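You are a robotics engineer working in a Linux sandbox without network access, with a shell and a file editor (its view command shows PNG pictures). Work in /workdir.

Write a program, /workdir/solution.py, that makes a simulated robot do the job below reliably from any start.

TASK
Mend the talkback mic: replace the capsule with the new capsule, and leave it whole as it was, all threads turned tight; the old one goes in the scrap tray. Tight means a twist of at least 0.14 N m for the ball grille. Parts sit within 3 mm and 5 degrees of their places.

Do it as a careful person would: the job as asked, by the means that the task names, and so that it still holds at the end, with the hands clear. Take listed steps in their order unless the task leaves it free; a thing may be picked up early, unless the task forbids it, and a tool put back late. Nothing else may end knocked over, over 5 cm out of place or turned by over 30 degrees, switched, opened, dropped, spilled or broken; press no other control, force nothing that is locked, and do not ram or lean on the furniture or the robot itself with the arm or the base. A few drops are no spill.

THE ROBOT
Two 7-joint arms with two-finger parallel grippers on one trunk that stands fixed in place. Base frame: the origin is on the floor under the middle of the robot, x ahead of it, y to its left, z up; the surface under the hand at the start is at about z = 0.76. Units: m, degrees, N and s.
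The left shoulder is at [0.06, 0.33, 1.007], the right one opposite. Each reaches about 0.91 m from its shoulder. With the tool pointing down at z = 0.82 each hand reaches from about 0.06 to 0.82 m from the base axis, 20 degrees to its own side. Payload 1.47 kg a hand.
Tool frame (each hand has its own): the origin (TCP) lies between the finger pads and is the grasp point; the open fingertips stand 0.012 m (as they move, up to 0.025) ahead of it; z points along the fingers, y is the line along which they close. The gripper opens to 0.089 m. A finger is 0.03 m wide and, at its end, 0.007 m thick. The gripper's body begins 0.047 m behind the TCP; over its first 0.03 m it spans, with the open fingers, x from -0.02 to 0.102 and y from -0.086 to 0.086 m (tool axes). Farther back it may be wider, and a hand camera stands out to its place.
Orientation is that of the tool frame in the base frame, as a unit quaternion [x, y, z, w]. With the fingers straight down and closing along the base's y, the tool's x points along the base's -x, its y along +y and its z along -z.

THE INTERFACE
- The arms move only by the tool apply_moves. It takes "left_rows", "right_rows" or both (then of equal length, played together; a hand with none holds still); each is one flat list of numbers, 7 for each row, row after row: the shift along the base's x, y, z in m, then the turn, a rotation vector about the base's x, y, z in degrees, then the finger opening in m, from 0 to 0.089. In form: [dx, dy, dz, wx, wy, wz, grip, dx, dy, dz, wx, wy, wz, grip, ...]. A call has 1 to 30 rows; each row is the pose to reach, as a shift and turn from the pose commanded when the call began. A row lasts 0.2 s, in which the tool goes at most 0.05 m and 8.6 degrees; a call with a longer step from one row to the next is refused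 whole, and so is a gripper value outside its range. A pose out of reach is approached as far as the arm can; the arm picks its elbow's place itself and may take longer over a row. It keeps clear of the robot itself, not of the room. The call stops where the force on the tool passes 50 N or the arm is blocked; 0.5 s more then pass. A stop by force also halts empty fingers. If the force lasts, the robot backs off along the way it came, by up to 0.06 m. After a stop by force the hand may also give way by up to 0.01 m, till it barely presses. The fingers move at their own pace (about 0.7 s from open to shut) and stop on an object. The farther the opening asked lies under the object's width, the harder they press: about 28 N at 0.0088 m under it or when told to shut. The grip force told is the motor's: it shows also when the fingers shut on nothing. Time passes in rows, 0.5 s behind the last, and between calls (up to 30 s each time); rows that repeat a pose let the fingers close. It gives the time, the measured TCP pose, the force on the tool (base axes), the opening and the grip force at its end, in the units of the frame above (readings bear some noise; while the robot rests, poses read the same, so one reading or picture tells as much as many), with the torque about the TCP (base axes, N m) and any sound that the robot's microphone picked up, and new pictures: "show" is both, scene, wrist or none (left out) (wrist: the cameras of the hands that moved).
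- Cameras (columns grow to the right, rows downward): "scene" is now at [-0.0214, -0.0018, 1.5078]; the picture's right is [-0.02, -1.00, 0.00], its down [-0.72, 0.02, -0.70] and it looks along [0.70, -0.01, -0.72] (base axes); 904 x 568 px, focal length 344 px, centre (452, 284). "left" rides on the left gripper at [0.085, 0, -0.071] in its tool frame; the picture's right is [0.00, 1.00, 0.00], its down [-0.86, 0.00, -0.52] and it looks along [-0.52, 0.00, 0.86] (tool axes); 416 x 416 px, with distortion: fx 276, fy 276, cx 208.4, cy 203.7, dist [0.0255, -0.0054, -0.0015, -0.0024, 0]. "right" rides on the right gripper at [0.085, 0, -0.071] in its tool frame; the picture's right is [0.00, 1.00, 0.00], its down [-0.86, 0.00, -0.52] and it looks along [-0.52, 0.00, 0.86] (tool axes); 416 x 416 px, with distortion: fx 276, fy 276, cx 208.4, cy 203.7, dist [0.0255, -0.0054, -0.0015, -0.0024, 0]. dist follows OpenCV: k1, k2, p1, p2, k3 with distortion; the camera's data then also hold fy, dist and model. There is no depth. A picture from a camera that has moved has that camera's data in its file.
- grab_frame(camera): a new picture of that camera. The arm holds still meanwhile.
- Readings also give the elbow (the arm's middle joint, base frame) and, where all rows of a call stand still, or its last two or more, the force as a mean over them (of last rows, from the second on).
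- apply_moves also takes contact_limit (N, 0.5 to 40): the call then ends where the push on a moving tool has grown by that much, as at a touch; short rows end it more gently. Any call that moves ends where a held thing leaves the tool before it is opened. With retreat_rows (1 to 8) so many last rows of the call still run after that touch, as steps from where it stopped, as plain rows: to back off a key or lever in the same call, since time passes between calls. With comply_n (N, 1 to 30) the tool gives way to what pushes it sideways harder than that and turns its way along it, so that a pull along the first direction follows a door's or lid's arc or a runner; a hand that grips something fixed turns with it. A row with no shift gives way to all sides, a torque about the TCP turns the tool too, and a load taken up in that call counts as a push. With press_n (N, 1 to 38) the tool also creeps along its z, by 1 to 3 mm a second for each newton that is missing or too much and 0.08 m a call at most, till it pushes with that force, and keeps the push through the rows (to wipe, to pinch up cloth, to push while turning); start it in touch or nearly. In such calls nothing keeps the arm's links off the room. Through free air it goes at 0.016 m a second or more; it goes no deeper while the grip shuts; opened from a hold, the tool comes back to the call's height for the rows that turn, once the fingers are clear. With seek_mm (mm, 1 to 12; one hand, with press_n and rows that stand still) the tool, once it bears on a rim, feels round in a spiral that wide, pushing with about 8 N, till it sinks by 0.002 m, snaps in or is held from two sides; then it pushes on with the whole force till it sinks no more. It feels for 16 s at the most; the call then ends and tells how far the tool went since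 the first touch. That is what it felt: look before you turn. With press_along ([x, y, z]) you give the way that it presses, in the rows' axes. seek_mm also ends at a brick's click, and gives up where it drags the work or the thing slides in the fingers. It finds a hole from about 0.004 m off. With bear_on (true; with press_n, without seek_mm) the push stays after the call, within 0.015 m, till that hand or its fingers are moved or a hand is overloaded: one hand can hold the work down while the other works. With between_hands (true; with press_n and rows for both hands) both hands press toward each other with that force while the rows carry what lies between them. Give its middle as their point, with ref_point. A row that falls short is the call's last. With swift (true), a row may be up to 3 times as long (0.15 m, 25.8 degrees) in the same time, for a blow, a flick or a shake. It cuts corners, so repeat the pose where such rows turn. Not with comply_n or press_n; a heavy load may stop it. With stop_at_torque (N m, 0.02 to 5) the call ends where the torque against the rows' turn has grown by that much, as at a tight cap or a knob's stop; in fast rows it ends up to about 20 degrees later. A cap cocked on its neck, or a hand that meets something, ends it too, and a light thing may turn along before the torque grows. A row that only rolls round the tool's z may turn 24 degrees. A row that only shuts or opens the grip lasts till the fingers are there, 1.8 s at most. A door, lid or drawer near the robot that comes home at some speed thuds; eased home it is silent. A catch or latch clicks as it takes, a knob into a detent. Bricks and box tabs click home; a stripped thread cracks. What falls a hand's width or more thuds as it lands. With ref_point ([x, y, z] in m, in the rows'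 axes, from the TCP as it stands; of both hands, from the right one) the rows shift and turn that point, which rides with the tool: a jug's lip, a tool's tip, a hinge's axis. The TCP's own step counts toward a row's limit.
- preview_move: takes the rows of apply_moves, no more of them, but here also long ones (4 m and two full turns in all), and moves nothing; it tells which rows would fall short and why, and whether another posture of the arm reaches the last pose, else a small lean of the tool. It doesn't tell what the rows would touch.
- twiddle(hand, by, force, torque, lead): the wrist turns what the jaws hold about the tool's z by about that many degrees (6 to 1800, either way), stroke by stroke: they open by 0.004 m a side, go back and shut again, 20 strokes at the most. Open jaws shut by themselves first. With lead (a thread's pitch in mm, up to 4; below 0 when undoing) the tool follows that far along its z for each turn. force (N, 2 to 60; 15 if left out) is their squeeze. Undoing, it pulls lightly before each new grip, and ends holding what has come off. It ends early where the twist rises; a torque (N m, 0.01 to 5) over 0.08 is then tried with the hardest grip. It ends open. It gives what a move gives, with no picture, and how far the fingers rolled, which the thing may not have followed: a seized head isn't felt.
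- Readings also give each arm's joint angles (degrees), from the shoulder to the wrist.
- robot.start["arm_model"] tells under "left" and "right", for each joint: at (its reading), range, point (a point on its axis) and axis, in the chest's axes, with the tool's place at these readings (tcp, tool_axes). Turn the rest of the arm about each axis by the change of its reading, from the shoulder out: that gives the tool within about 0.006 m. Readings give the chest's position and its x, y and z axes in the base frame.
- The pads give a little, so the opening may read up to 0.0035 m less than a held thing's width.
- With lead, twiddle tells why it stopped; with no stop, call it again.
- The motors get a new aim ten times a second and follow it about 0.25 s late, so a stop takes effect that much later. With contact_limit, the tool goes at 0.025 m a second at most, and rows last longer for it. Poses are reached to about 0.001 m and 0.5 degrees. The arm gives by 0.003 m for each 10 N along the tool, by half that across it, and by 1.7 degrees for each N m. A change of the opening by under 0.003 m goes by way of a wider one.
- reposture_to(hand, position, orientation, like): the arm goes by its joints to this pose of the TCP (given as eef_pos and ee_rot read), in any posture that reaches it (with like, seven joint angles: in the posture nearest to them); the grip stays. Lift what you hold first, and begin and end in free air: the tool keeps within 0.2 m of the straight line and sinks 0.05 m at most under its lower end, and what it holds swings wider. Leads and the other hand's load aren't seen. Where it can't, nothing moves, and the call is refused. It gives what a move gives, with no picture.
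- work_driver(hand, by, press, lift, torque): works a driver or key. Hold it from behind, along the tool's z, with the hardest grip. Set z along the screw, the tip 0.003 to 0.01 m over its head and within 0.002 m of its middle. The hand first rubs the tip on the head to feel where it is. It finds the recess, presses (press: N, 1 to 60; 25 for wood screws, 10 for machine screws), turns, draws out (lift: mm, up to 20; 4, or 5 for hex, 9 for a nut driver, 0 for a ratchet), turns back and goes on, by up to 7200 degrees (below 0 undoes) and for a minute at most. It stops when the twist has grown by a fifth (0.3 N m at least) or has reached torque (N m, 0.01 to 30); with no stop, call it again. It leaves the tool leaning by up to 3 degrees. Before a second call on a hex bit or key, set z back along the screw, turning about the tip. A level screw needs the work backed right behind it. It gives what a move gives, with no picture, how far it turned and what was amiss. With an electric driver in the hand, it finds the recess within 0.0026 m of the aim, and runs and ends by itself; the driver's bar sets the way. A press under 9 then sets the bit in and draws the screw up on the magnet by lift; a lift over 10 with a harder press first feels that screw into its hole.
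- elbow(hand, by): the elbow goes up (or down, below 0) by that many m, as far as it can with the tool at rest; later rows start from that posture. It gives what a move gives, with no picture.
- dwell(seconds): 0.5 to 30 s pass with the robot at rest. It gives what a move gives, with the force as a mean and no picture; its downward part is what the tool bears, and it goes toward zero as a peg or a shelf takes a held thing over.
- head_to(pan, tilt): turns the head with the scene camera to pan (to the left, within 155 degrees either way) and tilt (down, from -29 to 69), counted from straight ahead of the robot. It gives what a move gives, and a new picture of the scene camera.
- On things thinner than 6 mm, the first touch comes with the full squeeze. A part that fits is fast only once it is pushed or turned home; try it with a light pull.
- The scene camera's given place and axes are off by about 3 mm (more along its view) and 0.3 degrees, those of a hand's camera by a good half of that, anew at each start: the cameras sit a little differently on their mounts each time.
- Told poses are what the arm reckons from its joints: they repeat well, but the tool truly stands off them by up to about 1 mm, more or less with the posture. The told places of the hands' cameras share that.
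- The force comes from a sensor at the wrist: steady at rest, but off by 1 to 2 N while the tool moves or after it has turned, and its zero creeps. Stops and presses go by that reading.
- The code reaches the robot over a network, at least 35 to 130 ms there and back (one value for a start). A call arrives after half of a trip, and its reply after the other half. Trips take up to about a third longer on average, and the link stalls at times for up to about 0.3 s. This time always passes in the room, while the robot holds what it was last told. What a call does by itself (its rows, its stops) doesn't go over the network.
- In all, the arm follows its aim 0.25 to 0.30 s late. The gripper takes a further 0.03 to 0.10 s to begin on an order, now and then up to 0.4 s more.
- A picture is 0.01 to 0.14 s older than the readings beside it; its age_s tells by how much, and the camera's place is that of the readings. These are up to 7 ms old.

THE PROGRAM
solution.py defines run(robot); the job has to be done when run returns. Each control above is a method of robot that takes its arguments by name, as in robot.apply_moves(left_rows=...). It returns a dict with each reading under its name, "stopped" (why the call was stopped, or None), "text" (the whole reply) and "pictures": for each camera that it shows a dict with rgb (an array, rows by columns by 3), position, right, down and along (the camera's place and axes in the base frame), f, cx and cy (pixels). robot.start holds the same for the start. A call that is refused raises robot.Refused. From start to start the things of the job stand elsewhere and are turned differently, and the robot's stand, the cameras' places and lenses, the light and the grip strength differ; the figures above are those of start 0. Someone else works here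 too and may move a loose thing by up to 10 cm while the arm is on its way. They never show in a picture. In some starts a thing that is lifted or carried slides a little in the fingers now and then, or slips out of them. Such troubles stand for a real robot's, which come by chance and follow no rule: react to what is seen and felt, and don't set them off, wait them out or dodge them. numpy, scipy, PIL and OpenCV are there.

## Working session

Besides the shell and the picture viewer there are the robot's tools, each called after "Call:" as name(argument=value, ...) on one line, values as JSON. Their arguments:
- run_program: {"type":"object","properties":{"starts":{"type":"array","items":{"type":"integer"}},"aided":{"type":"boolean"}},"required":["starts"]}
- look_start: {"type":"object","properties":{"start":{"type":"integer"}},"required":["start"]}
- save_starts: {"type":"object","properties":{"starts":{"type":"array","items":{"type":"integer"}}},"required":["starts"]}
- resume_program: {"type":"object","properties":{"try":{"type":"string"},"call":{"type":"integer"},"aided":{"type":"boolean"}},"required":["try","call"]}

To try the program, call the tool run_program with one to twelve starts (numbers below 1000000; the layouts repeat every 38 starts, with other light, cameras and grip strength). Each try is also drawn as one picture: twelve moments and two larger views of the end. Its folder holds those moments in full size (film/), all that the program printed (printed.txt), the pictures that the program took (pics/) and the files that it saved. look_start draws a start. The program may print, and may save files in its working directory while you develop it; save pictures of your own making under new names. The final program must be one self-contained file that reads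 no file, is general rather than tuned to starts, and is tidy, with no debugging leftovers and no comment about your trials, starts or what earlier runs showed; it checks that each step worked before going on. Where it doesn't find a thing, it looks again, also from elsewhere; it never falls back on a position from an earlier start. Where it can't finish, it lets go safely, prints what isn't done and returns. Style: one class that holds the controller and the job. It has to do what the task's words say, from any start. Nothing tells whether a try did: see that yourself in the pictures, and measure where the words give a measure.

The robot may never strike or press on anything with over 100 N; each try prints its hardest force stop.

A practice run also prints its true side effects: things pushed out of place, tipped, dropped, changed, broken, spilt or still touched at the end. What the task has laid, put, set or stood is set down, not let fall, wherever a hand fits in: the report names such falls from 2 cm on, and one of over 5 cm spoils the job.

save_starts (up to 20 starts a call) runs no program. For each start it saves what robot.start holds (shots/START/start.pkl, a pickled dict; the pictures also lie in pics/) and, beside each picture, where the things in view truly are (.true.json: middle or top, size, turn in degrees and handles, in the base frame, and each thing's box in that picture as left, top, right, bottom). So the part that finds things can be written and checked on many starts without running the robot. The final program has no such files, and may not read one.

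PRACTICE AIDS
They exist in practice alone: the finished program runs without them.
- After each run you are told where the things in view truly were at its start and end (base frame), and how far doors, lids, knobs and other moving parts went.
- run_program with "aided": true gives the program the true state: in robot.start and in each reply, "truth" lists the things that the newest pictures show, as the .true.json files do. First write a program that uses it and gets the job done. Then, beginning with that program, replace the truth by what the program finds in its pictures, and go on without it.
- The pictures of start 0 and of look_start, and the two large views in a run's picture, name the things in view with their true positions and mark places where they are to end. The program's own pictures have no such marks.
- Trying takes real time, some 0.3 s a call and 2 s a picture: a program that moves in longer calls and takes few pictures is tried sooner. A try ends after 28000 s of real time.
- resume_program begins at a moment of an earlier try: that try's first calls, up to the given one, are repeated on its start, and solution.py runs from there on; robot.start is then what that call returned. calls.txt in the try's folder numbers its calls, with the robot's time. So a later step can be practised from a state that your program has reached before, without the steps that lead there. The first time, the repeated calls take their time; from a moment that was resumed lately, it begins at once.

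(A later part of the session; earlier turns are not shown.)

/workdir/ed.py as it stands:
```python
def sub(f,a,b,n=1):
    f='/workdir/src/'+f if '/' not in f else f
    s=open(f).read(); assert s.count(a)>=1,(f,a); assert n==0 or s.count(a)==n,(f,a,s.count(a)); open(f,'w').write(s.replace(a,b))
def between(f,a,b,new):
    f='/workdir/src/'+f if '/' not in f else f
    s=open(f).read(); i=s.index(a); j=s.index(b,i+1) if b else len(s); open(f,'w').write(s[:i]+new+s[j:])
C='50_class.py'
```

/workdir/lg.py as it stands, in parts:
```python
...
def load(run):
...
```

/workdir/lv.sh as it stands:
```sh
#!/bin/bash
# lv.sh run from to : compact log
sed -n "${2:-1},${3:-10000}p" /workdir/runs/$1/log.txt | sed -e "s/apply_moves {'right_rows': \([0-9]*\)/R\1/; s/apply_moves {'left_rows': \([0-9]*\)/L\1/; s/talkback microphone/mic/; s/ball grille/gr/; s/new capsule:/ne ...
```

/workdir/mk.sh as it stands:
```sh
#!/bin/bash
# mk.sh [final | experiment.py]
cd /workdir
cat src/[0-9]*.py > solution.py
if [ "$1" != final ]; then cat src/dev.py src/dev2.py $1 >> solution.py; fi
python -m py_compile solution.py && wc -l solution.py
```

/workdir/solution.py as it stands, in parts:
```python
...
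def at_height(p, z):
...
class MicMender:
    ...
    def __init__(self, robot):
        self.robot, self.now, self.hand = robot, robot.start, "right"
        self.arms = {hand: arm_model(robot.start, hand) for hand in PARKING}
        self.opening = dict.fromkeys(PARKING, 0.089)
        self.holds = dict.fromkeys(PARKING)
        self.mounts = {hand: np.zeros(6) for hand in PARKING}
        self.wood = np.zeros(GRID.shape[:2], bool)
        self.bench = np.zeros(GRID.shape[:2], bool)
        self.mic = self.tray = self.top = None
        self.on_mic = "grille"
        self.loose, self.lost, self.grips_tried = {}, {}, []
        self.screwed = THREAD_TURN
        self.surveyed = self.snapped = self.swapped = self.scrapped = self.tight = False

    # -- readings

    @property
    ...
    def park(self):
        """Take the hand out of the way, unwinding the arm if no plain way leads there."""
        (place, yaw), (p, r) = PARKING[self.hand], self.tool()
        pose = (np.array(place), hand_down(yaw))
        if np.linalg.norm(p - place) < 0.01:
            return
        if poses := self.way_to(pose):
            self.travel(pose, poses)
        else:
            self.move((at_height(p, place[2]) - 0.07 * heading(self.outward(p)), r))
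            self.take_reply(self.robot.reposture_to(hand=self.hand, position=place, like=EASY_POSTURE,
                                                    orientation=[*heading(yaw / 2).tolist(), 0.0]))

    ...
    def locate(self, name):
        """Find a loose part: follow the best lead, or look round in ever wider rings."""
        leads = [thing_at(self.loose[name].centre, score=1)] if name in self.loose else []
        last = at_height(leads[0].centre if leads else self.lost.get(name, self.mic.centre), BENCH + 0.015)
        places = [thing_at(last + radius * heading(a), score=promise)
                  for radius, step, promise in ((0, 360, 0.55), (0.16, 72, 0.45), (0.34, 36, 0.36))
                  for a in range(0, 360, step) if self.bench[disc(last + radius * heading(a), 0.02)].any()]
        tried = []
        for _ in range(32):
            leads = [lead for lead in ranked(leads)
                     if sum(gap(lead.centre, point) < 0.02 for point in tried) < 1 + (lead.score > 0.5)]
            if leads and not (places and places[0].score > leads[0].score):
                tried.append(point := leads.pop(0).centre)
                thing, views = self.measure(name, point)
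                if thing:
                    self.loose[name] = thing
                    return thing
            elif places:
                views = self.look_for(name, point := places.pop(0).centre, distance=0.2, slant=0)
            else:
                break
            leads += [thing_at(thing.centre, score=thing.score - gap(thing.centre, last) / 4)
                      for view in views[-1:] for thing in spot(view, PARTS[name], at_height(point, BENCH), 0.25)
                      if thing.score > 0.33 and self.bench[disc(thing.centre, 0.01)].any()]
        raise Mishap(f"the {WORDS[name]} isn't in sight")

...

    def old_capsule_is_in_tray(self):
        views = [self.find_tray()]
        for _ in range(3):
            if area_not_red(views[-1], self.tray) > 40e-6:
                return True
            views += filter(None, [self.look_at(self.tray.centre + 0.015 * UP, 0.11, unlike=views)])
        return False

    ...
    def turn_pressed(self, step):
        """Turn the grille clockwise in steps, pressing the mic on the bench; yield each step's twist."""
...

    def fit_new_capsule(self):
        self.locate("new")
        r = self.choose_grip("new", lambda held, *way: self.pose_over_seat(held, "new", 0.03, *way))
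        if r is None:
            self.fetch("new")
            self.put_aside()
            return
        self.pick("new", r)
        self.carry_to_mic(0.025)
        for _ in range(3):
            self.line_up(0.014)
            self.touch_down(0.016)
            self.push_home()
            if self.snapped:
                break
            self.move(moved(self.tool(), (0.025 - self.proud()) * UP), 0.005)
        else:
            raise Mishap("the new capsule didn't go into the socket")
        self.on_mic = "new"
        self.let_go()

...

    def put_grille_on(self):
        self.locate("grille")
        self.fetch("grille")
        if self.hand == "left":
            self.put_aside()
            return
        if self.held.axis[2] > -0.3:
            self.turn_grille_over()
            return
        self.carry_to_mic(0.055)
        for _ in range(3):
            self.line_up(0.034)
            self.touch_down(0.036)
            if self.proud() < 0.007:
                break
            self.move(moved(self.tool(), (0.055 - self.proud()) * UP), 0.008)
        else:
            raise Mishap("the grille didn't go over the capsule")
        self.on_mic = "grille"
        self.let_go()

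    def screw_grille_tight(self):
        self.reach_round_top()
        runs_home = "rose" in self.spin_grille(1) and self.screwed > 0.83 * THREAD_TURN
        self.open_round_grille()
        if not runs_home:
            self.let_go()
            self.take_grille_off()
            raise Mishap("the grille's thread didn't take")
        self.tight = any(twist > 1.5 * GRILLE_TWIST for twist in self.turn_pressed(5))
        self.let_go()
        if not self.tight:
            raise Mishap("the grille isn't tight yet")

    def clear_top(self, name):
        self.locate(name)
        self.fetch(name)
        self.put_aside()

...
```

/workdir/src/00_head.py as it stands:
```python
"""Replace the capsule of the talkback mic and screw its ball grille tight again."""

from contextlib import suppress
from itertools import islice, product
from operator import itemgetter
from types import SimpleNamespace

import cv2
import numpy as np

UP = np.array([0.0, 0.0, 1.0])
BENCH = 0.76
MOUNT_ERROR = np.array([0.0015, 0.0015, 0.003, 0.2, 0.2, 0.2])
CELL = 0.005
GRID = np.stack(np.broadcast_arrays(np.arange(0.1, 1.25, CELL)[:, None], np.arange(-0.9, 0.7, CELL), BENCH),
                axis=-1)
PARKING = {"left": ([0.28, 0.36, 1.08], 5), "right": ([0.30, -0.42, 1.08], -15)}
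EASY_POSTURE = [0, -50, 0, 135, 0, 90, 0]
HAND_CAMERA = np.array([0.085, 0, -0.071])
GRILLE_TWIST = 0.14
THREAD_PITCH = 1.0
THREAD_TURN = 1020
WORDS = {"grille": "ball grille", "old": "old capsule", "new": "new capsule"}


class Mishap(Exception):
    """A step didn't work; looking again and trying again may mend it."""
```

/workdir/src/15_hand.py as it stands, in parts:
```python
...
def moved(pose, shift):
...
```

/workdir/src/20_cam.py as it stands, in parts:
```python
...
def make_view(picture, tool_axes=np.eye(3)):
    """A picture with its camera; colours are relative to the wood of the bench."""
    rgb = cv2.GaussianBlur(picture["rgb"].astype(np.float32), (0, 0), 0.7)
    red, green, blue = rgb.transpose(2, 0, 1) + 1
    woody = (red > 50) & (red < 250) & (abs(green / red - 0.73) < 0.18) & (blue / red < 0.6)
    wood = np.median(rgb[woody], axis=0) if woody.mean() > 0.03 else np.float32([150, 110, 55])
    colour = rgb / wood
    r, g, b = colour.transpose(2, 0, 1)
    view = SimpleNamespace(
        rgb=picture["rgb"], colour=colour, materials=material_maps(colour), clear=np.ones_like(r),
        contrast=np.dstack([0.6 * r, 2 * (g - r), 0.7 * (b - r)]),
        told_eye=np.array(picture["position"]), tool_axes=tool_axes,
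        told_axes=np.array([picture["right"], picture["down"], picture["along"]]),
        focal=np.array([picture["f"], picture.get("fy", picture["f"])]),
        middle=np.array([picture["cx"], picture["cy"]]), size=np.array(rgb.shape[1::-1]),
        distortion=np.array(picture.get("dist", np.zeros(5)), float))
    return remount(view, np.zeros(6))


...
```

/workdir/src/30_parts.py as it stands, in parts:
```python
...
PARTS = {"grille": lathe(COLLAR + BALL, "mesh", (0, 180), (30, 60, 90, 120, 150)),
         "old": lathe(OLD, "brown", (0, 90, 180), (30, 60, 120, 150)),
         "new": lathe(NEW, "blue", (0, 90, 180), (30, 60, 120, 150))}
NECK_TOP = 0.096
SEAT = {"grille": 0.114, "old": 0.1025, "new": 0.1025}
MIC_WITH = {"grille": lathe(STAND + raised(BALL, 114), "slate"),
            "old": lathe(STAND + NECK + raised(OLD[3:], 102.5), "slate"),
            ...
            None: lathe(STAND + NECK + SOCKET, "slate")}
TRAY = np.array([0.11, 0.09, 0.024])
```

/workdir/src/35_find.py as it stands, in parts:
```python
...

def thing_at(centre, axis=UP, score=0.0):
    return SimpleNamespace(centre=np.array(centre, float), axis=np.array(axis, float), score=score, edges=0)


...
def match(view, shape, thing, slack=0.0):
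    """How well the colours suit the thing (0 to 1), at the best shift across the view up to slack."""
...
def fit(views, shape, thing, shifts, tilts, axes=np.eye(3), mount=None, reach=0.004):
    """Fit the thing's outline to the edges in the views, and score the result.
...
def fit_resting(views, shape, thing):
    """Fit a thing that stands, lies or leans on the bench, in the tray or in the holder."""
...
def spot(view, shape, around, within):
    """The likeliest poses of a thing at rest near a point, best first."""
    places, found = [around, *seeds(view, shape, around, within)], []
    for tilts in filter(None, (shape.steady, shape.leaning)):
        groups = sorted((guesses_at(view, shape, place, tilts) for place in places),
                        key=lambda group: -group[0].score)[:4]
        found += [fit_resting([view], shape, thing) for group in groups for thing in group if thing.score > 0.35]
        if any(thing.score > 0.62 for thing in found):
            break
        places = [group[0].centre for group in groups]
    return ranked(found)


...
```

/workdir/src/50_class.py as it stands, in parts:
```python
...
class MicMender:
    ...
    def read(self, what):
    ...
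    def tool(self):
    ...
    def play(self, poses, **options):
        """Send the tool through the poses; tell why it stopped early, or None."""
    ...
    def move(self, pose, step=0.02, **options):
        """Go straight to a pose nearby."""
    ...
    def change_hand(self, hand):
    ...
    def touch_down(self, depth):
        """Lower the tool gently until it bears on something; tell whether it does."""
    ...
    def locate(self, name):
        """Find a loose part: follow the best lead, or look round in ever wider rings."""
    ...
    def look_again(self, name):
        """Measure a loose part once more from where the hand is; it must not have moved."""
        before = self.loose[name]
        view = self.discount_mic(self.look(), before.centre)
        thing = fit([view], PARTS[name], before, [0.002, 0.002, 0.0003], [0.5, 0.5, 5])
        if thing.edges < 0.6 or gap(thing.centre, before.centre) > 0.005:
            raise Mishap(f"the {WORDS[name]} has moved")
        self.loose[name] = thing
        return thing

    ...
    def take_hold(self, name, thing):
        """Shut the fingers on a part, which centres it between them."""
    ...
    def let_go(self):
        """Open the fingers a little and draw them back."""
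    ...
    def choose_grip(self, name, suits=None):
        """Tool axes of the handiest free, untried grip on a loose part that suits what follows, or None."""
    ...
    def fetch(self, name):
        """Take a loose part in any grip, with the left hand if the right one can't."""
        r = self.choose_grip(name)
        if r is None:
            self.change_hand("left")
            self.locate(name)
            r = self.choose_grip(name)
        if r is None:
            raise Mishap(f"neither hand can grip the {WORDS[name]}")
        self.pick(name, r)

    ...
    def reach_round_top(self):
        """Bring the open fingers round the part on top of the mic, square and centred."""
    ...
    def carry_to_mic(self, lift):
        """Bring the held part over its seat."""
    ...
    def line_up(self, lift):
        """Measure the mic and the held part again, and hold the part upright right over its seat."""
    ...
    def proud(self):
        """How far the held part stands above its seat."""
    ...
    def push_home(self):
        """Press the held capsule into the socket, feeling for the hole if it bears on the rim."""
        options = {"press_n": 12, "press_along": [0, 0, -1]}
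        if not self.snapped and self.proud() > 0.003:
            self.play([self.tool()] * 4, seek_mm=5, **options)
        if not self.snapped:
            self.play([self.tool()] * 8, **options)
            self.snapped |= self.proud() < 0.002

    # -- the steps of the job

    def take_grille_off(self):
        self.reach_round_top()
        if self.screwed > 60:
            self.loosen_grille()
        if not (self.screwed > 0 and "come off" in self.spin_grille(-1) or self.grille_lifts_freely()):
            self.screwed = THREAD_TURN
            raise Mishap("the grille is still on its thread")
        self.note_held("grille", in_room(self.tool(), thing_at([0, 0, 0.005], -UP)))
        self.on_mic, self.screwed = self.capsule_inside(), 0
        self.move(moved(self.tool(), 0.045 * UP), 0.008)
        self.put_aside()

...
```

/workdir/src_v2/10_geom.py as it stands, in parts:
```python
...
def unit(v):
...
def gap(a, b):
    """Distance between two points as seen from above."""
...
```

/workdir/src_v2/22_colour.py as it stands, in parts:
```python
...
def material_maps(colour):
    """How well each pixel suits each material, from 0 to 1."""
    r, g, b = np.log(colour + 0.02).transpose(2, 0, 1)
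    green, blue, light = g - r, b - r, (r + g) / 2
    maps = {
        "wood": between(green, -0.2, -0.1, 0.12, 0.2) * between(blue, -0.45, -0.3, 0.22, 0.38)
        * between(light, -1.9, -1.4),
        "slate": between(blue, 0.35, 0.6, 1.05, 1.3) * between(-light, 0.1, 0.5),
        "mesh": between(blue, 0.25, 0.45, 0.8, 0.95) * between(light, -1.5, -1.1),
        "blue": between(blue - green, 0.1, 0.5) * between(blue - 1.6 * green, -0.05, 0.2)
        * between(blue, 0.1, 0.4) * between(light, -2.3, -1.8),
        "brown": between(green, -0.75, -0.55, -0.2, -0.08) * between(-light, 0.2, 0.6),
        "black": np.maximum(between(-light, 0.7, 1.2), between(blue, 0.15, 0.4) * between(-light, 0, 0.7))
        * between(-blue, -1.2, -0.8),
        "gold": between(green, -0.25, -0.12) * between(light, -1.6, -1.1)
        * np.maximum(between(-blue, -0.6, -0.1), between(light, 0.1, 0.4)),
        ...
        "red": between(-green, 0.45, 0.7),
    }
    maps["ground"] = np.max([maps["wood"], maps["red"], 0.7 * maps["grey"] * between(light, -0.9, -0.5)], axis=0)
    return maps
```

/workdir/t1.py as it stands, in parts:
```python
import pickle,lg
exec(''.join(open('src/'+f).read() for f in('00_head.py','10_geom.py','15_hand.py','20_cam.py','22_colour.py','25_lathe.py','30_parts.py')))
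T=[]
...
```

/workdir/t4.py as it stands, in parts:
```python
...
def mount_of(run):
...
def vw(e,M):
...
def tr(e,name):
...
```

View /workdir/v/a.png

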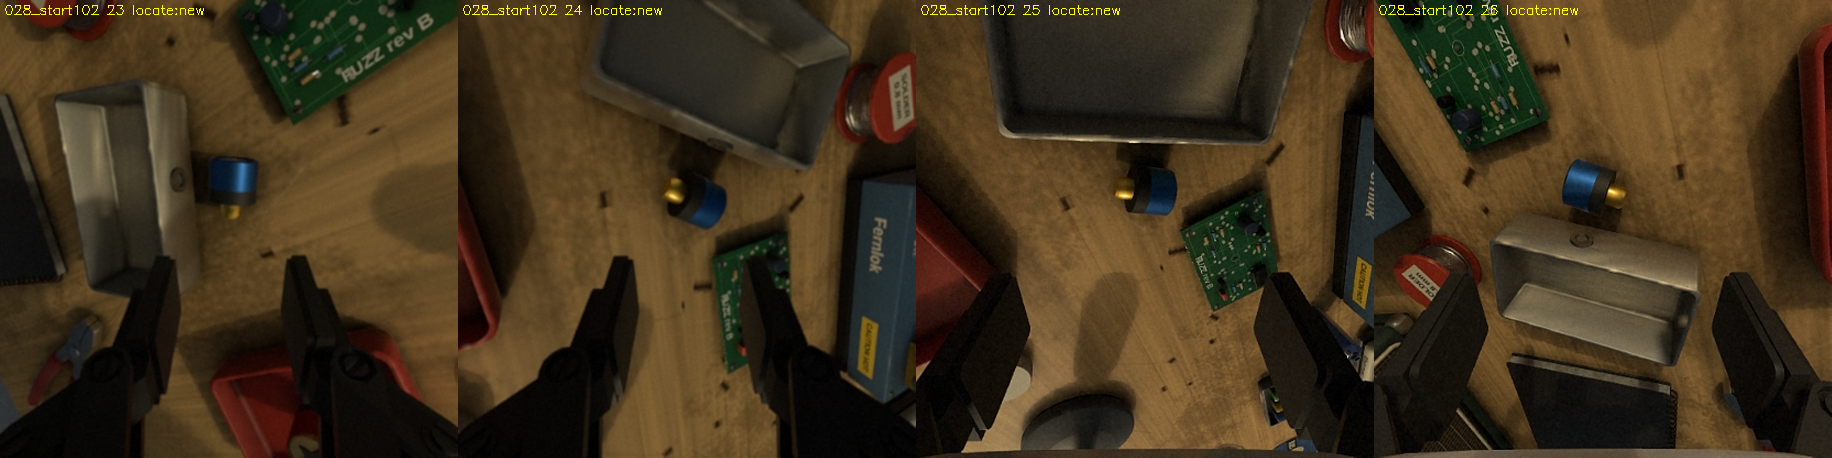

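```bash
cd /workdir && cat > t15.py <<'E'
from t4 import *
import re
P=[]; Z={h:np.zeros(6) for h in PARKING}; MS=[]
for run in sorted(glob.glob('runs/02[1248]_start*')):
    run=run[5:]; L=load(run); M=mount_of(run); MS.append(M['right'])
    txt=open(f'runs/{run}/log.txt').read().split('\n'); last=None
    for i,l in enumerate(txt):
        m=re.match(r'\s+(locate|look_again) c=\[(.*?)\] a=\[(.*?)\]',l)
        if m: last=thing_at(eval(m[2]),unit(np.array(eval(m[3]))))
        m=re.match(r'#\d+ pic (\d+) right look_again:(\w+)',l)
        if m and last:
            e=L[int(m[1])]; name=m[2]; v=vw(e,Z)[0]; t=tr(e,name)
            if t and gap(t['centre'],last.centre)<0.004:
                row=[]
                for sh in ([0.002,0.002,0.0003],[0.003,0.003,0.002]):
                    f=fit([v],PARTS[name],last,sh,[0.5,0.5,5]); row+=[f.edges,gap(f.centre,t['centre'])*1000,abs(f.centre[2]-last.centre[2])*1000]
                P.append(row)
P=np.array(P); print(len(P)); print(np.percentile(P,[0,2,10,50,90,98,100],axis=0).round(2)); print(np.array(MS).std(0)*[1000,1000,1000,1,1,1])
E
python t15.py; ./lv.sh 028_start3 136 162 170 | grep -v "^#[0-9]* R"| sed -e 's/ new:[^ ]*//; s/ capsule:[^ ]*//'; echo ....; ./lv.sh 028_start103 71 80 150; echo ....;  ./lv.sh 028_start106 180 194 190| sed -e 's/ gr:[^ ]*//; s/ capsule:[^ ]*//'
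```

```text
233
[[0.47 0.11 0.01 0.7  0.07 0.01]
 [0.76 0.23 0.01 0.76 0.18 0.08]
 [0.84 0.47 0.05 0.85 0.62 0.38]
 [0.92 1.68 0.23 0.91 1.68 1.5 ]
 [0.97 2.79 0.78 0.97 3.52 5.98]
 [1.   4.1  1.19 0.99 4.42 7.56]
 [1.   4.56 1.44 1.   9.18 9.98]]
[1.1486 0.9663 1.6406 0.0998 0.0992 0.0953]
 >> inspect_mic
#95 pic 24 right inspect_mic gr:[0.55,-0.213,0.786]/-92.0/0 mic:[0.585,-0.08,0.808]/-90.0/0
 held True c=[0.0035,-0.0007,0.0292] a=[-0.69,-0.0,-0.72] room c=[0.5775,-0.0896,0.9162] a=[-0.39,-0.57,0.72]
 mic True c=[0.5843,-0.0806,0.7596] a=[0.0,0.0,1.0] s=0.86 e=0.93 None c=[0.586,-0.076,0.8591] a=[0.04,-0.07,1.0] s=0.38 e=0.73
 >> line_up
#97 pic 25 right check_mic gr:[0.55,-0.213,0.786]/-92.0/0 mic:[0.585,-0.08,0.808]/-90.0/0
 held True c=[0.0013,-0.0008,0.0307] a=[-0.65,0.0,-0.76] room c=[0.5819,-0.0796,0.8867] a=[0.05,-0.04,1.0]
 check_mic c=[0.5853,-0.0814,0.7588] a=[0.0,0.0,1.0] s=0.65 e=0.85
#102 dwell {'seconds': 0.6} t=262.5 p=[0.5996,-0.0915,0.885] F=[-0.2,0.38,0.08] T=[0.01,0.02,0.0] w=0.026 J=[-148,-66,125,48,70,119,34] 
 >> push_home
 pushed True -0.0016
 >> next_step
 >> inspect_mic
 !! MISHAP the mic isn't where it was in inspect_mic
 >> clear_hands
....
#50 R4} t=194.1 p=[0.6847,-0.131,0.8842] F=[-0.1,-0.36,-0.26] T=[-0.1,-0.03,-0.01] w=0.0259 J=[14,42,6,71,-4,67,2] 
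#51 R3} t=195.4 p=[0.6848,-0.1304,0.8903] F=[-0.7,-0.4,0.8] T=[-0.05,0.0,-0.01] w=0.0259 J=[13,41,6,71,-4,68,2] ['heard: pop']
 ** DROP at [ 0.6848 -0.1304 0.8903]
#52 R8} t=198.0 p=[0.685,-0.1305,0.8896] F=[-0.3,0.13,0.08] T=[-0.03,-0.07,0.0] w=0.0257 J=[13,41,6,71,-4,68,2] 
#53 R10} t=200.6 p=[0.6847,-0.1306,0.9133] F=[-0.3,0.2,-0.3] T=[-0.02,-0.05,0.0] w=0.0257 J=[14,41,6,68,-4,71,2] 
 >> put_down
#54 R11} t=203.8 p=[0.6731,0.0923,0.8362] F=[-0.4,0.5,0.1] T=[-0.07,-0.05,-0.01] w=0.0257 J=[31,63,9,44,-9,65,3] 
#55 pic 13 right put_down new:[0.858,-0.095,0.775]/-171.0/0 gr:[0.65,-0.264,0.786]/-99.0/0 capsule:[0.676,0.095,0.81]/-69.0/8 mic:[0.685,-0.131,0.808]
 held True c=[-0.0001,-0.0005,0.0274] a=[0.01,-0.0,-1.0] room c=[0.6759,0.0949,0.809] a=[-0.11,-0.07,0.99]
#56 R13,'contact_limit': 4} t=206.7 p=[0.6734,0.0927,0.8064] F=[0.3,-0.3,0.4] T=[0.05,-0.01,0.0] w=0.0257 J=[31,64,9,46,-9,62,3] ['touch 10
....
#120 R2} t=326.3 p=[0.5854,-0.1118,0.7907] F=[0.0,-0.3,0.1] T=[0.04,0.01,0.0] w=0.0468 J=[-8,38,27,101,10,48,-106] 
#121 R4} t=327.9 p=[0.5854,-0.1118,0.7908] F=[-0.02,-0.19,0.08] T=[0.01,0.01,0.0] w=0.0256 J=[-8,38,27,101,10,48,-106] 
#122 R5} t=329.5 p=[0.5856,-0.1112,0.8212] F=[0.0,0.1,-0.6] T=[0.02,0.02,0.0] w=0.0256 J=[-9,35,28,101,10,52,-106] 
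 >> inspect_mic
#123 R19} t=334.0 p=[0.6707,-0.1832,0.9462] F=[-0.2,0.8,0.7] T=[-0.14,-0.05,-0.06] w=0.0256 J=[13,32,1,76,0,71,0] 
#124 pic 35 right inspect_mic new:[0.681,-0.181,0.921]/119.0/66 mic:[0.685,-0.18,0.808]/-90.0/0
 held True c=[0.0115,-0.0001,0.0237] a=[-0.91,-0.0,-0.41] room c=[0.682,-0.1803,0.9225] a=[-0.89,-0.21,0.4]
 mic True c=[0.686,-0.1792,0.7614] a=[0.0,0.0,1.0] s=0.88 e=0.95 None c=[0.6886,-0.1769,0.8611] a=[0.04,-0.07,1.0] s=0.18 e=0.63
#125 R24} t=340.4 p=[0.6824,-0.163,0.9094] F=[1.5,1.3,-3.2] T=[-0.55,0.07,-0.3] w=0.0256 J=[38,59,-7,56,-54,96,-60] 
 >> line_up
#126 pic 36 right check_mic new:[0.686,-0.18,0.889]/-132.0/0 mic:[0.685,-0.18,0.808]/-90.0/0
 held True c=[0.0114,0.0008,0.0239] a=[-0.91,-0.01,-0.41] room c=[0.6872,-0.1795,0.8892] a=[-0.01,-0.0,1.0]
 check_mic c=[0.6856,-0.1789,0.7603] a=[0.0,0.0,1.0]
 !! MISHAP the new capsule sits oddly in the fingers in line_up
 >> clear_hands
```

```bash
cd /workdir && python - <<'E'
from ed import *
sub(C,'''            self.change_hand("left")
            self.locate(name)
            r = self.choose_grip(name)''','''            self.change_hand("left")
            r = self.choose_grip(name)''')
sub(C,"if thing.edges < 0.6 or gap(thing.centre, before.centre) > 0.005:","if thing.edges < 0.6 or gap(thing.centre, before.centre) > 0.008:")
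E
python mkexp.py 028_start102 'm.scrapped=True; m.on_mic=None; m.screwed=0
m.loose={"grille":thing_at([0.601,-0.24,0.786]),"new":thing_at([0.818,0.083,0.773])}
m.mend()'
```

```text
1608 solution.py
```

Call:
resume_program(try="028_start102", call=81, aided=true)

```text
start 102: the program ran to its end; ended at 608 s after 146 calls; force stops 0; side effects: none; picture: runs/029_start102/film.png
truly, at the start (base frame, m): new capsule middle [0.783, 0.028, 0.775], turned -152.0 degrees; ball grille middle [0.685, -0.13, 0.874], turned -90.0 degrees; scrap tray top [0.675, 0.095, 0.764], turned -88.0 degrees; talkback microphone middle [0.685, -0.13, 0.808], turned -90.0 degrees; scrap tray middle [0.675, 0.095, 0.772], turned -88.0 degrees; capsule holder middle [0.675, -0.015, 0.766], turned -90.0 degrees
truly, at the end (base frame, m): new capsule middle [0.686, -0.13, 0.864], turned 0.0 degrees; ball grille middle [0.685, -0.13, 0.874], turned -85.0 degrees; capsule middle [0.677, 0.096, 0.779], turned -72.0 degrees; scrap tray top [0.675, 0.095, 0.764], turned -88.0 degrees
truly, parts that move: left spring contact slides from 0 (shut) to 5 (open) mm: -0 at the start, -0 to -0 on the way, -0 at the end; heat knob turns from 0 (shut) to 270 (open) degrees: 0 at the start, 0 to 0 on the way, 0 at the end; soldering station switch turns from -12 (shut) to 12 (open) degrees: -12 at the start, -12 to -12 on the way, -12 at the end; right spring contact slides from 0 (shut) to 5 (open) mm: -0 at the start, -0 to -0 on the way, -0 at the end; tool drawer slides from 0 (shut) to 320 (open) mm: 0 at the start, 0 to 0 on the way, 0 at the end; lead drawer slides from 0 (shut) to 320 (open) mm: 0 at the start, 0 to 0 on the way, 0 at the end
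Setback: the fingers met something on the way to the new capsule.
Setback: the fingers met something on the way to the new capsule.
The mic is mended.
```

```bash
cd /workdir && grep -n -E "MISHAP|heard|pushed|>> (pick|put_down|line_up|push_home|put_grille|screw|reseat)" runs/029_start102/log.txt | cut -c1-60,150-330 | head -40; n=$(grep -n ">> line_up" runs/029_start102/log.txt | head -1 | cut -d: -f1); ./lv.sh 029_start102 $((n-5)) $((n+22)) 200 | sed -e 's/ gr:[^ ]*//; s/ capsule:[^ ]*//'
```

```text
15:   >> pick:new
21:   !! MISHAP the fingers met something on the way to the 
40:   >> pick:new
46:   !! MISHAP the fingers met something on the way to the 
65:   >> pick:new
76:   >> put_down
98:   >> pick:new
109:   >> put_down
129:   >> pick:new
146:   >> line_up
155:   >> push_home
157:   pushed True 0.0014
165:   >> put_grille_on
173:   >> pick:grille
190:   >> line_up
206:   >> screw_grille_tight
#85 R8} t=442.9 p=[0.6721,-0.1358,0.946] F=[-0.8,0.2,-0.7] T=[-0.03,-0.11,0.0] w=0.0256 J=[-139,-42,142,68,25,78,-13] 
#86 pic 25 right inspect_mic new:[0.664,-0.138,0.926]/59.0/76 mic:[0.685,-0.131,0.808]/-89.0/0
 held True c=[-0.0068,-0.0001,0.02] a=[0.9,-0.0,-0.44] room c=[0.6655,-0.1378,0.9261] a=[0.86,0.28,0.43]
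 mic True c=[0.6865,-0.1302,0.7612] a=[0.0,0.0,1.0] s=0.86 e=0.93 None c=[0.6899,-0.1279,0.8666] a=[0.09,-0.06,0.99] s=0.13 e=0.43
#87 R15} t=447.2 p=[0.6717,-0.1259,0.9038] F=[-4.9,0.7,-3.1] T=[-0.12,-0.69,0.04] w=0.0256 J=[-94,-58,116,123,30,-14,38] 
 >> line_up
#88 pic 26 right check_mic new:[0.686,-0.129,0.887]/0.0/12 mic:[0.685,-0.131,0.808]/-89.0/0
 held True c=[-0.0084,-0.0,0.0203] a=[0.96,-0.01,-0.27] room c=[0.6861,-0.129,0.8875] a=[0.17,-0.03,0.98]
 check_mic c=[0.6865,-0.1302,0.7612] a=[0.0,0.0,1.0] s=0.86 e=0.93
#89 R3} t=448.9 p=[0.6701,-0.1266,0.9039] F=[-5.6,0.9,-3.3] T=[-0.12,-0.67,0.03] w=0.0256 J=[-91,-70,114,123,37,-21,42] 
#90 R3} t=450.1 p=[0.67,-0.1274,0.8905] F=[-5.5,0.7,-3.3] T=[-0.11,-0.67,0.07] w=0.0256 J=[-92,-72,116,122,38,-22,43] 
#91 R2} t=451.1 p=[0.669,-0.1261,0.8918] F=[-5.5,0.8,-3.4] T=[-0.11,-0.68,0.05] w=0.0256 J=[-92,-72,116,123,38,-22,43] 
#92 R6,'contact_limit': 4} t=453.1 p=[0.669,-0.1268,0.8776] F=[0.0,0.0,1.0] T=[-0.03,-0.01,-0.01] w=0.0256 J=[-92,-74,117,122,39,-22,45] ['touch 6
#93 dwell {'seconds': 0.6} t=454.3 p=[0.669,-0.1268,0.8775] F=[-0.11,-0.03,0.89] T=[-0.02,0.0,0.0] w=0.0256 J=[-92,-74,117,122,39,-22,45] 
 >> push_home
#94 R9,'press_n': 12,'press_along': [0,0,-1]} t=456.7 p=[0.6688,-0.1267,0.8772] F=[-2.86,-0.11,10.16] T=[-0.23,-0.13,-0.08] w=0.0256 J=[-92,-75,116,122,40,-22,45] 
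 pushed True 0.0014
#95 R4} t=458.7 p=[0.6687,-0.1267,0.8772] F=[-0.1,0.15,0.18] T=[-0.02,0.0,-0.04] w=0.0416 J=[-92,-75,116,122,40,-22,45] 
#96 R4} t=460.1 p=[0.6171,-0.1151,0.8831] F=[0.0,0.1,-0.1] T=[-0.01,-0.02,-0.01] w=0.0416 J=[-81,-73,115,130,43,-20,45] 
 >> next_step
 >> inspect_mic
#97 R16} t=464.0 p=[0.6724,-0.1355,0.9459] F=[4.3,-0.4,2.6] T=[0.05,0.64,0.01] w=0.0416 J=[-138,-42,140,68,27,78,-13] 
#98 pic 27 right inspect_mic new:[0.685,-0.13,0.864]/-1.0/0 mic:[0.685,-0.131,0.808]/-89.0/0
 mic True c=[0.6864,-0.1303,0.7614] a=[0.0,0.0,1.0] s=0.83 e=0.88 new c=[0.6867,-0.1302,0.8657] a=[0.03,-0.0,1.0] s=0.68 e=0.87
 >> put_grille_on
 >> locate:grille
#99 R7} t=466.5 p=[0.5862,-0.2421,0.8665] F=[4.3,-0.5,2.6] T=[0.06,0.67,0.02] w=0.0416 J=[-129,-26,134,110,23,54,-16] 
#100 pic 28 right locate:grille new:[0.685,-0.13,0.864]/-1.0/0 mic:[0.685,-0.131,0.808]/-89.0/0
```

```bash
cd /workdir && for f in runs/0{18,19,20,21,22,23,24,28}_start*/log.txt; do p=$(grep -c "pushed True" $f); s=$(grep -c "heard:.*snap" $f); o=$(grep -c "heard:.*pop" $f); echo "$p $s $o"; done | sort | uniq -c; grep -h "heard" runs/02[1248]_start*/log.txt | sed -e "s/.*apply_moves {'right_rows': [0-9]*\([^}]*\)}.*\(heard[^']*\)'.*/\1 \2/" | cut -c1-100 | sort | uniq -c | sort -rn | head -20; grep -h "pushed" runs/02[1248]_start*/log.txt | awk '{print $2,$3}' | sort -k2 -g | awk '{printf "%s:%s ",$1,$2}'
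```

```text
      3 0 0 0
      3 0 0 1
     57 1 1 1
      1 2 2 2
     48  heard: pop
     25 , 'contact_limit': 4 heard: snap
     17 , 'seek_mm': 5, 'press_n': 12, 'press_along': [0, 0, -1] heard: snap
      3  heard: thud
      2  heard: snap
      1 , 'press_n': 12, 'press_along': [0, 0, -1] heard: snap
True:-0.0034 True:-0.0025 True:-0.0024 True:-0.0021 True:-0.0021 True:-0.002 True:-0.0016 True:-0.0015 True:-0.0005 True:-0.0003 True:-0.0002 True:0.0001 True:0.0001 True:0.0002 True:0.0002 True:0.0002 True:0.0003 True:0.0004 True:0.0004 True:0.0005 True:0.0005 True:0.0005 True:0.0005 True:0.0005 True:0.0006 True:0.0006 True:0.0007 True:0.0008 True:0.0011 True:0.0013 True:0.0013 True:0.0013 True:0.0013 True:0.0015 True:0.0015 True:0.0015 True:0.0017 True:0.0021 True:0.0021 True:0.0022 True:0.0023 True:0.0026 True:0.0029 True:0.0041 False:0.0052 True:0.0059 
```

```bash
cd /workdir && python - <<'E'
from ed import *
sub(C,'''            self.play([self.tool()] * 8, **options)
            self.snapped |= self.proud() < 0.002
''','''            self.play([self.tool()] * 8, **options)

    def lower_onto_seat(self, name, lift):
        """Set the held part on its seat from a height, starting afresh if it is caught on the way."""
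        self.on_mic = "new" if name == "grille" else None
        for _ in range(3):
            self.move(moved(self.tool(), (lift + 0.015 - self.proud()) * UP), 0.005)
            self.line_up(lift)
            self.touch_down(lift + 0.002)
            if name == "new":
                self.push_home()
            if self.proud() < 0.007 if name == "grille" else self.snapped or self.proud() < 0.004:
                self.on_mic = name
                return
        raise Mishap(f"the {WORDS[name]} didn't go onto its seat")
''')
E
python - <<'E'
import sys; sys.path.insert(0,'/workdir')
from ed import *
# keep the two loops apart: they read more plainly
between(C,'    def lower_onto_seat(self','    # -- the steps of the job','''    def insert_capsule(self):
        """Put the held capsule into the socket, lifting it out again if it is caught on the way."""
        self.on_mic = None
        for _ in range(3):
            self.move(moved(self.tool(), (0.025 - self.proud()) * UP), 0.005)
            self.line_up(0.014)
            self.touch_down(0.016)
            self.push_home()
            if self.snapped or self.proud() < 0.004:
                self.on_mic = "new"
                return
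        raise Mishap("the new capsule didn't go into the socket")

''')
between(C,'''        self.carry_to_mic(0.025)
''','    def put_grille_on','''        self.carry_to_mic(0.025)
        self.insert_capsule()
        self.let_go()

    def reseat_new_capsule(self):
        self.reach_round_top()
        self.take_hold("new", self.top)
        self.push_home()
        if not self.snapped:
            self.insert_capsule()
        self.let_go()
        if not self.snapped:
            raise Mishap("the new capsule doesn't snap in")

''')
E
python mkexp.py 029_start102 'm.scrapped=True; m.on_mic="new"; m.screwed=0
m.loose={"grille":thing_at([0.601,-0.24,0.786])}
m.mend()'; head -3 runs/029_start102/calls.txt | cut -c1-150; tail -2 runs/029_start102/calls.txt | cut -c1-100
```

```text
1615 solution.py
1 6.3 s apply_moves
2 12.7 s apply_moves
3 13.8 s head_to
226 603.0 s apply_moves
227 607.8 s apply_moves
```

Call:
resume_program(try="029_start102", call=177, aided=true)

```text
start 102: the program ran to its end; ended at 627 s after 64 calls; force stops 0; side effects: none; picture: runs/030_start102/film.png
truly, at the start (base frame, m): new capsule middle [0.783, 0.028, 0.775], turned -152.0 degrees; ball grille middle [0.685, -0.13, 0.874], turned -90.0 degrees; scrap tray top [0.675, 0.095, 0.764], turned -88.0 degrees; talkback microphone middle [0.685, -0.13, 0.808], turned -90.0 degrees; scrap tray middle [0.675, 0.095, 0.772], turned -88.0 degrees; capsule holder middle [0.675, -0.015, 0.766], turned -90.0 degrees
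truly, at the end (base frame, m): ball grille middle [0.686, -0.129, 0.874], turned -88.0 degrees; capsule middle [0.677, 0.096, 0.779], turned -72.0 degrees; scrap tray top [0.675, 0.095, 0.764], turned -88.0 degrees
truly, parts that move: heat knob turns from 0 (shut) to 270 (open) degrees: 0 at the start, 0 to 0 on the way, 0 at the end; soldering station switch turns from -12 (shut) to 12 (open) degrees: -12 at the start, -12 to -12 on the way, -12 at the end; tool drawer slides from 0 (shut) to 320 (open) mm: 0 at the start, 0 to 0 on the way, 0 at the end; lead drawer slides from 0 (shut) to 320 (open) mm: 0 at the start, 0 to 0 on the way, 0 at the end
The mic is mended.
```

```bash
cd /workdir && ./lv.sh 030_start102 1 30 190 | sed -e 's/ gr:[^ ]*//; s/ capsule:[^ ]*//; s/ J=[^ ]*//'
```

```text
 >> next_step
 >> inspect_mic
#1 R16} t=464.0 p=[0.6715,-0.1353,0.9459] F=[4.5,-0.5,2.4] T=[0.06,0.69,0.01] w=0.0416 
#2 pic 0 right inspect_mic new:[0.685,-0.13,0.864]/-1.0/0 mic:[0.685,-0.131,0.808]/-89.0/0
 mic True c=[0.6863,-0.1303,0.7615] a=[0.0,0.0,1.0] s=0.80 e=0.86 new c=[0.6868,-0.1301,0.8662] a=[0.02,-0.0,1.0] s=0.64 e=0.82
 >> reseat_new_capsule
 >> reach_round_top
#3 R2} t=465.6 p=[0.6863,-0.1306,0.9252] F=[4.6,-0.7,2.6] T=[0.09,0.7,0.01] w=0.0496 
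#4 pic 1 right check_mic new:[0.685,-0.13,0.864]/-1.0/0 mic:[0.685,-0.131,0.808]/-89.0/0
 check_mic c=[0.6865,-0.1301,0.7616] a=[0.0,0.0,1.0] s=0.82 e=0.90
#5 R2} t=466.7 p=[0.6867,-0.1295,0.9234] F=[4.2,-0.5,2.4] T=[0.06,0.65,0.01] w=0.0496 
#6 R9,'contact_limit': 5} t=469.1 p=[0.6868,-0.1303,0.8848] F=[0.1,0.2,0.2] T=[-0.04,0.01,0.0] w=0.0496 
#7 pic 2 right check_mic new:[0.685,-0.13,0.864]/-1.0/0 mic:[0.685,-0.131,0.808]/-89.0/0
 check_mic c=[0.6863,-0.1303,0.7616] a=[0.0,0.0,1.0] s=0.83 e=0.92
#8 R2} t=470.3 p=[0.6859,-0.1302,0.8853] F=[0.1,0.0,0.1] T=[0.0,0.0,0.0] w=0.0496 
#9 R4} t=472.1 p=[0.6859,-0.1302,0.8853] F=[0.13,0.0,0.15] T=[-0.03,0.0,0.0] w=0.0259 
 >> push_home
#10 R5,'seek_mm': 5,'press_n': 12,'press_along': [0,0,-1]} t=473.8 p=[0.6856,-0.1303,0.8839] F=[-2.65,-0.75,6.19] T=[0.0,0.01,-0.01] w=0.0259 ['the right tool w
#11 dwell {'seconds': 0.6} t=475.0 p=[0.6856,-0.1303,0.8839] F=[0.09,0.1,0.45] T=[-0.03,-0.01,-0.01] w=0.0259 
 pushed True 0.0023
#12 R4} t=476.6 p=[0.6856,-0.1303,0.8839] F=[0.08,0.1,0.31] T=[0.0,-0.01,0.0] w=0.0416 
#13 R4} t=478.0 p=[0.6859,-0.1304,0.9389] F=[0.1,0.1,0.0] T=[-0.01,0.02,0.0] w=0.0416 
 >> next_step
 >> inspect_mic
#14 R2} t=479.1 p=[0.672,-0.1338,0.9467] F=[0.2,0.1,-0.1] T=[-0.01,0.02,0.0] w=0.0416 
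#15 pic 3 right inspect_mic new:[0.685,-0.131,0.863]/-1.0/0 mic:[0.685,-0.131,0.808]/-89.0/0
 mic True c=[0.6865,-0.1303,0.7616] a=[0.0,0.0,1.0] s=0.80 e=0.86 new c=[0.6867,-0.1303,0.8649] a=[0.02,-0.0,1.0] s=0.64 e=0.84
 >> put_grille_on
 >> locate:grille
#16 R7} t=481.6 p=[0.5869,-0.2428,0.866] F=[0.1,-0.1,0.1] T=[0.02,0.02,-0.01] w=0.0416 
```

```bash
cd /workdir && cp -r src src_v3 && ./mk.sh final && awk 'length>110{print FILENAME":"NR": "length}' solution.py; python -m pyflakes solution.py 2>&1 | head; python - <<'E'
import re,ast
s=open('/workdir/solution.py').read(); t=ast.parse(s)
names=[n.name for n in ast.walk(t) if isinstance(n,ast.FunctionDef)]+[x.id for n in t.body if isinstance(n,ast.Assign) for g in n.targets for x in ast.walk(g) if isinstance(x,ast.Name)]
print('used once:',[n for n in names if len(re.findall(r'\b'+n+r'\b',s))<2])
attrs={}
for n in ast.walk(t):
    if isinstance(n,ast.Attribute): attrs.setdefault(n.attr,set()).add(type(n.ctx).__name__)
    if isinstance(n,ast.Call) and getattr(n.func,'id','')=='SimpleNamespace':
        for k in n.keywords: attrs.setdefault(k.arg,set()).add('Store')
print('stored, never read:',[a for a,c in attrs.items() if c=={'Store'}])
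E
grep -n "^# ---" solution.py; grep -n "\.colours\|\.colour\b\|\.rgb" solution.py
```

```text
1541 solution.py
solution.py:301: 113
solution.py:592: 113
solution.py:1120: 112
python3.13: No module named pyflakes
used once: ['run', '__init__']
stored, never read: ['rgb', 'size']
30:# ---------------------------------------------------------------- geometry
105:# ---------------------------------------------------------------- the arm
202:# ---------------------------------------------------------------- cameras
409:# ---------------------------------------------------------------- finding things
669:# ---------------------------------------------------------------- grips
722:# ---------------------------------------------------------------- the controller and the job
473:    score *= between(suits(shape.colour, inside)[1] / max(inside.sum(), 1), 0.3, 0.6)
542:    result.colours = np.mean([match(view, shape, result)[0] for view in views])
543:    result.score = result.edges * result.colours
566:    share = sample(view.materials[shape.colour] * view.clear, project(view, grid))
```

```bash
cd /workdir && python - <<'E'
from ed import *
open('src/00_head.py','w').write('''"""Replace the capsule of the talkback mic and screw its ball grille tight again.

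The parts are turned shapes whose outlines are fitted to the pictures. Before each step the robot
looks at what is on top of the mic and does what is due, so a part that was moved or has slipped
is simply found and fetched again. Units are m, degrees, N and N m unless noted.
"""

from contextlib import suppress
from itertools import islice, product
from operator import itemgetter
from types import SimpleNamespace

import cv2
import numpy as np

UP = np.array([0.0, 0.0, 1.0])
BENCH = 0.76                # height of the bench top
CELL = 0.005                # spacing of GRID, the points of the maps of the bench
GRID = np.stack(np.broadcast_arrays(np.arange(0.1, 1.25, CELL)[:, None], np.arange(-0.9, 0.7, CELL), BENCH),
                axis=-1)

PARKING = {"left": ([0.28, 0.36, 1.08], 5), "right": ([0.30, -0.42, 1.08], -15)}    # place and yaw
EASY_POSTURE = [0, -50, 0, 135, 0, 90, 0]
HAND_CAMERA = np.array([0.085, 0, -0.071])
MOUNT_ERROR = np.array([0.0015, 0.0015, 0.003, 0.2, 0.2, 0.2])                      # shift and turn

GRILLE_TWIST = 0.14         # least twist that counts as tight
THREAD_PITCH = 1.0          # mm
THREAD_TURN = 1020          # from the start of the grille's thread to its end
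WORDS = {"grille": "ball grille", "old": "old capsule", "new": "new capsule"}


class Mishap(Exception):
    """A step didn't work; looking again and trying again may mend it."""
''')
H=lambda t:f"\n\n# ---------------------------------------------------------------- {t}\n\n"
def head(f,t):
    p='src/'+f; s=open(p).read(); open(p,'w').write(H(t)+s.lstrip('\n'))
head('15_hand.py','the hand'); head('22_colour.py','colours'); head('25_lathe.py','turned shapes'); head('30_parts.py','the parts of the mic')
sub('20_cam.py',"        rgb=picture[\"rgb\"], colour=colour, materials=material_maps(colour), clear=np.ones_like(r),","        materials=material_maps(colour), clear=np.ones_like(r),")
sub('20_cam.py',", size=np.array(rgb.shape[1::-1]),",",")
sub('22_colour.py','''    maps["ground"] = np.max([maps["wood"], maps["red"], 0.7 * maps["grey"] * between(light, -0.9, -0.5)], axis=0)
''','''    pale = 0.7 * maps["grey"] * between(light, -0.9, -0.5)
    maps["ground"] = np.max([maps["wood"], maps["red"], pale], axis=0)
''')
sub('35_find.py','''    result.colours = np.mean([match(view, shape, result)[0] for view in views])
    result.score = result.edges * result.colours
''','''    result.score = result.edges * np.mean([match(view, shape, result)[0] for view in views])
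''')
sub('35_find.py','''        found += [fit_resting([view], shape, thing) for group in groups for thing in group if thing.score > 0.35]
''','''        found += [fit_resting([view], shape, thing)
                  for group in groups for thing in group if thing.score > 0.35]
''')
sub(C,'''            leads += [thing_at(thing.centre, score=thing.score - gap(thing.centre, last) / 4)
                      for view in views[-1:] for thing in spot(view, PARTS[name], at_height(point, BENCH), 0.25)
''','''            leads += [thing_at(thing.centre, score=thing.score - gap(thing.centre, last) / 4)
                      for view in views[-1:]
                      for thing in spot(view, PARTS[name], at_height(point, BENCH), 0.25)
''')
sub(C,'''        self.tight = any(twist > 1.5 * GRILLE_TWIST for twist in self.turn_pressed(5))
        self.let_go()
        if not self.tight:
            raise Mishap("the grille isn't tight yet")
''','''        twist = next((twist for twist in self.turn_pressed(5) if twist > 1.5 * GRILLE_TWIST), None)
        self.let_go()
        if twist is None:
            raise Mishap("the grille isn't tight yet")
        self.tight = True
        print(f"The ball grille is tightened with {twist:.2f} N m.")
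''')
sub(C,'''        self.mic = self.tray = self.top = None
        self.on_mic = "grille"
        self.loose, self.lost, self.grips_tried = {}, {}, []
        self.screwed = THREAD_TURN
        self.surveyed = self.snapped = self.swapped = self.scrapped = self.tight = False
''','''        self.mic = self.tray = self.top = None
        self.on_mic = "grille"          # name of the uppermost part on the mic; top is its pose
        self.loose = {}                 # poses of the parts that lie about
        self.lost = {}                  # where the hand was when it missed a part
        self.grips_tried = []
        self.screwed = THREAD_TURN      # how far the grille is on its thread
        self.surveyed = self.swapped = self.snapped = self.scrapped = self.tight = False
''')
sub('30_parts.py','''NECK_TOP = 0.096
SEAT = {"grille": 0.114, "old": 0.1025, "new": 0.1025}
''','''NECK_TOP = 0.096
SEAT = {"grille": 0.114, "old": 0.1025, "new": 0.1025}      # heights of the parts' middles on the mic
''')
sub('30_parts.py','TRAY = np.array([0.11, 0.09, 0.024])','TRAY = np.array([0.11, 0.09, 0.024])                        # length, width and height')
sub('35_find.py','''def thing_at(centre, axis=UP, score=0.0):
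''','''def thing_at(centre, axis=UP, score=0.0):
    """A pose of a thing, with how well the pictures bear it out in all and by its edges (0 to 1)."""
''')
sub(C,'''    def old_capsule_is_in_tray(self):
''','''    def old_capsule_is_in_tray(self):
        """Look into the tray, from several sides if need be."""
''')
sub(C,'''    def screw_grille_tight(self):
''','''    def screw_grille_tight(self):
        """Spin the grille down its whole thread, then tighten it with the mic pressed on the bench."""
''')
sub(C,'''    def put_grille_on(self):
''','''    def put_grille_on(self):
        """Set the grille on the start of its thread, or first bring it where the right hand can."""
''')
sub(C,'''    def fit_new_capsule(self):
''','''    def fit_new_capsule(self):
        """Put the new capsule into the socket, or first lay it where it can be gripped for that."""
''')
sub(C,'''    def reseat_new_capsule(self):
''','''    def reseat_new_capsule(self):
        """Push home a capsule that is in the socket but wasn't heard to snap in."""
''')
sub(C,'''    def clear_top(self, name):
''','''    def clear_top(self, name):
        """Take away a part that is perched askew on the mic."""
''')
E
./mk.sh final && awk 'length>110{print FILENAME":"NR": "length}' solution.py; grep -n -i -E "truth|open\(|pickle|debug|start [0-9]|trial" solution.py; grep -n -B3 -A3 "^# -----.*\(the hand\|colours\|turned\|parts of\)" solution.py | head -40; cp solution.py final_a.py
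```

```text
1572 solution.py
161-
162-
163-
164:# ---------------------------------------------------------------- the hand
165-
166-def fingertip(opening):
167-    """How far the fingertips stand ahead of the TCP."""
--
284-
285-
286-
287:# ---------------------------------------------------------------- colours
288-
289-def between(x, a, b, c=1e3, d=2e3):
290-    """1 from b to c, fading to 0 at a and at d."""
--
316-
317-
318-
319:# ---------------------------------------------------------------- turned shapes
320-
321-def lathe(rows, colour, steady=(0,), leaning=()):
322-    """A turned part from rows of radius (mm), height (mm) and the material from there on.
--
392-
393-
394-
395:# ---------------------------------------------------------------- the parts of the mic
396-
397-def capsule_rows(side, top):
398-    return [(0, -15.5, "brass"), (5.5, -15.5, "brass"), (5.5, -6, "black"), (13, -6, "black"),
```

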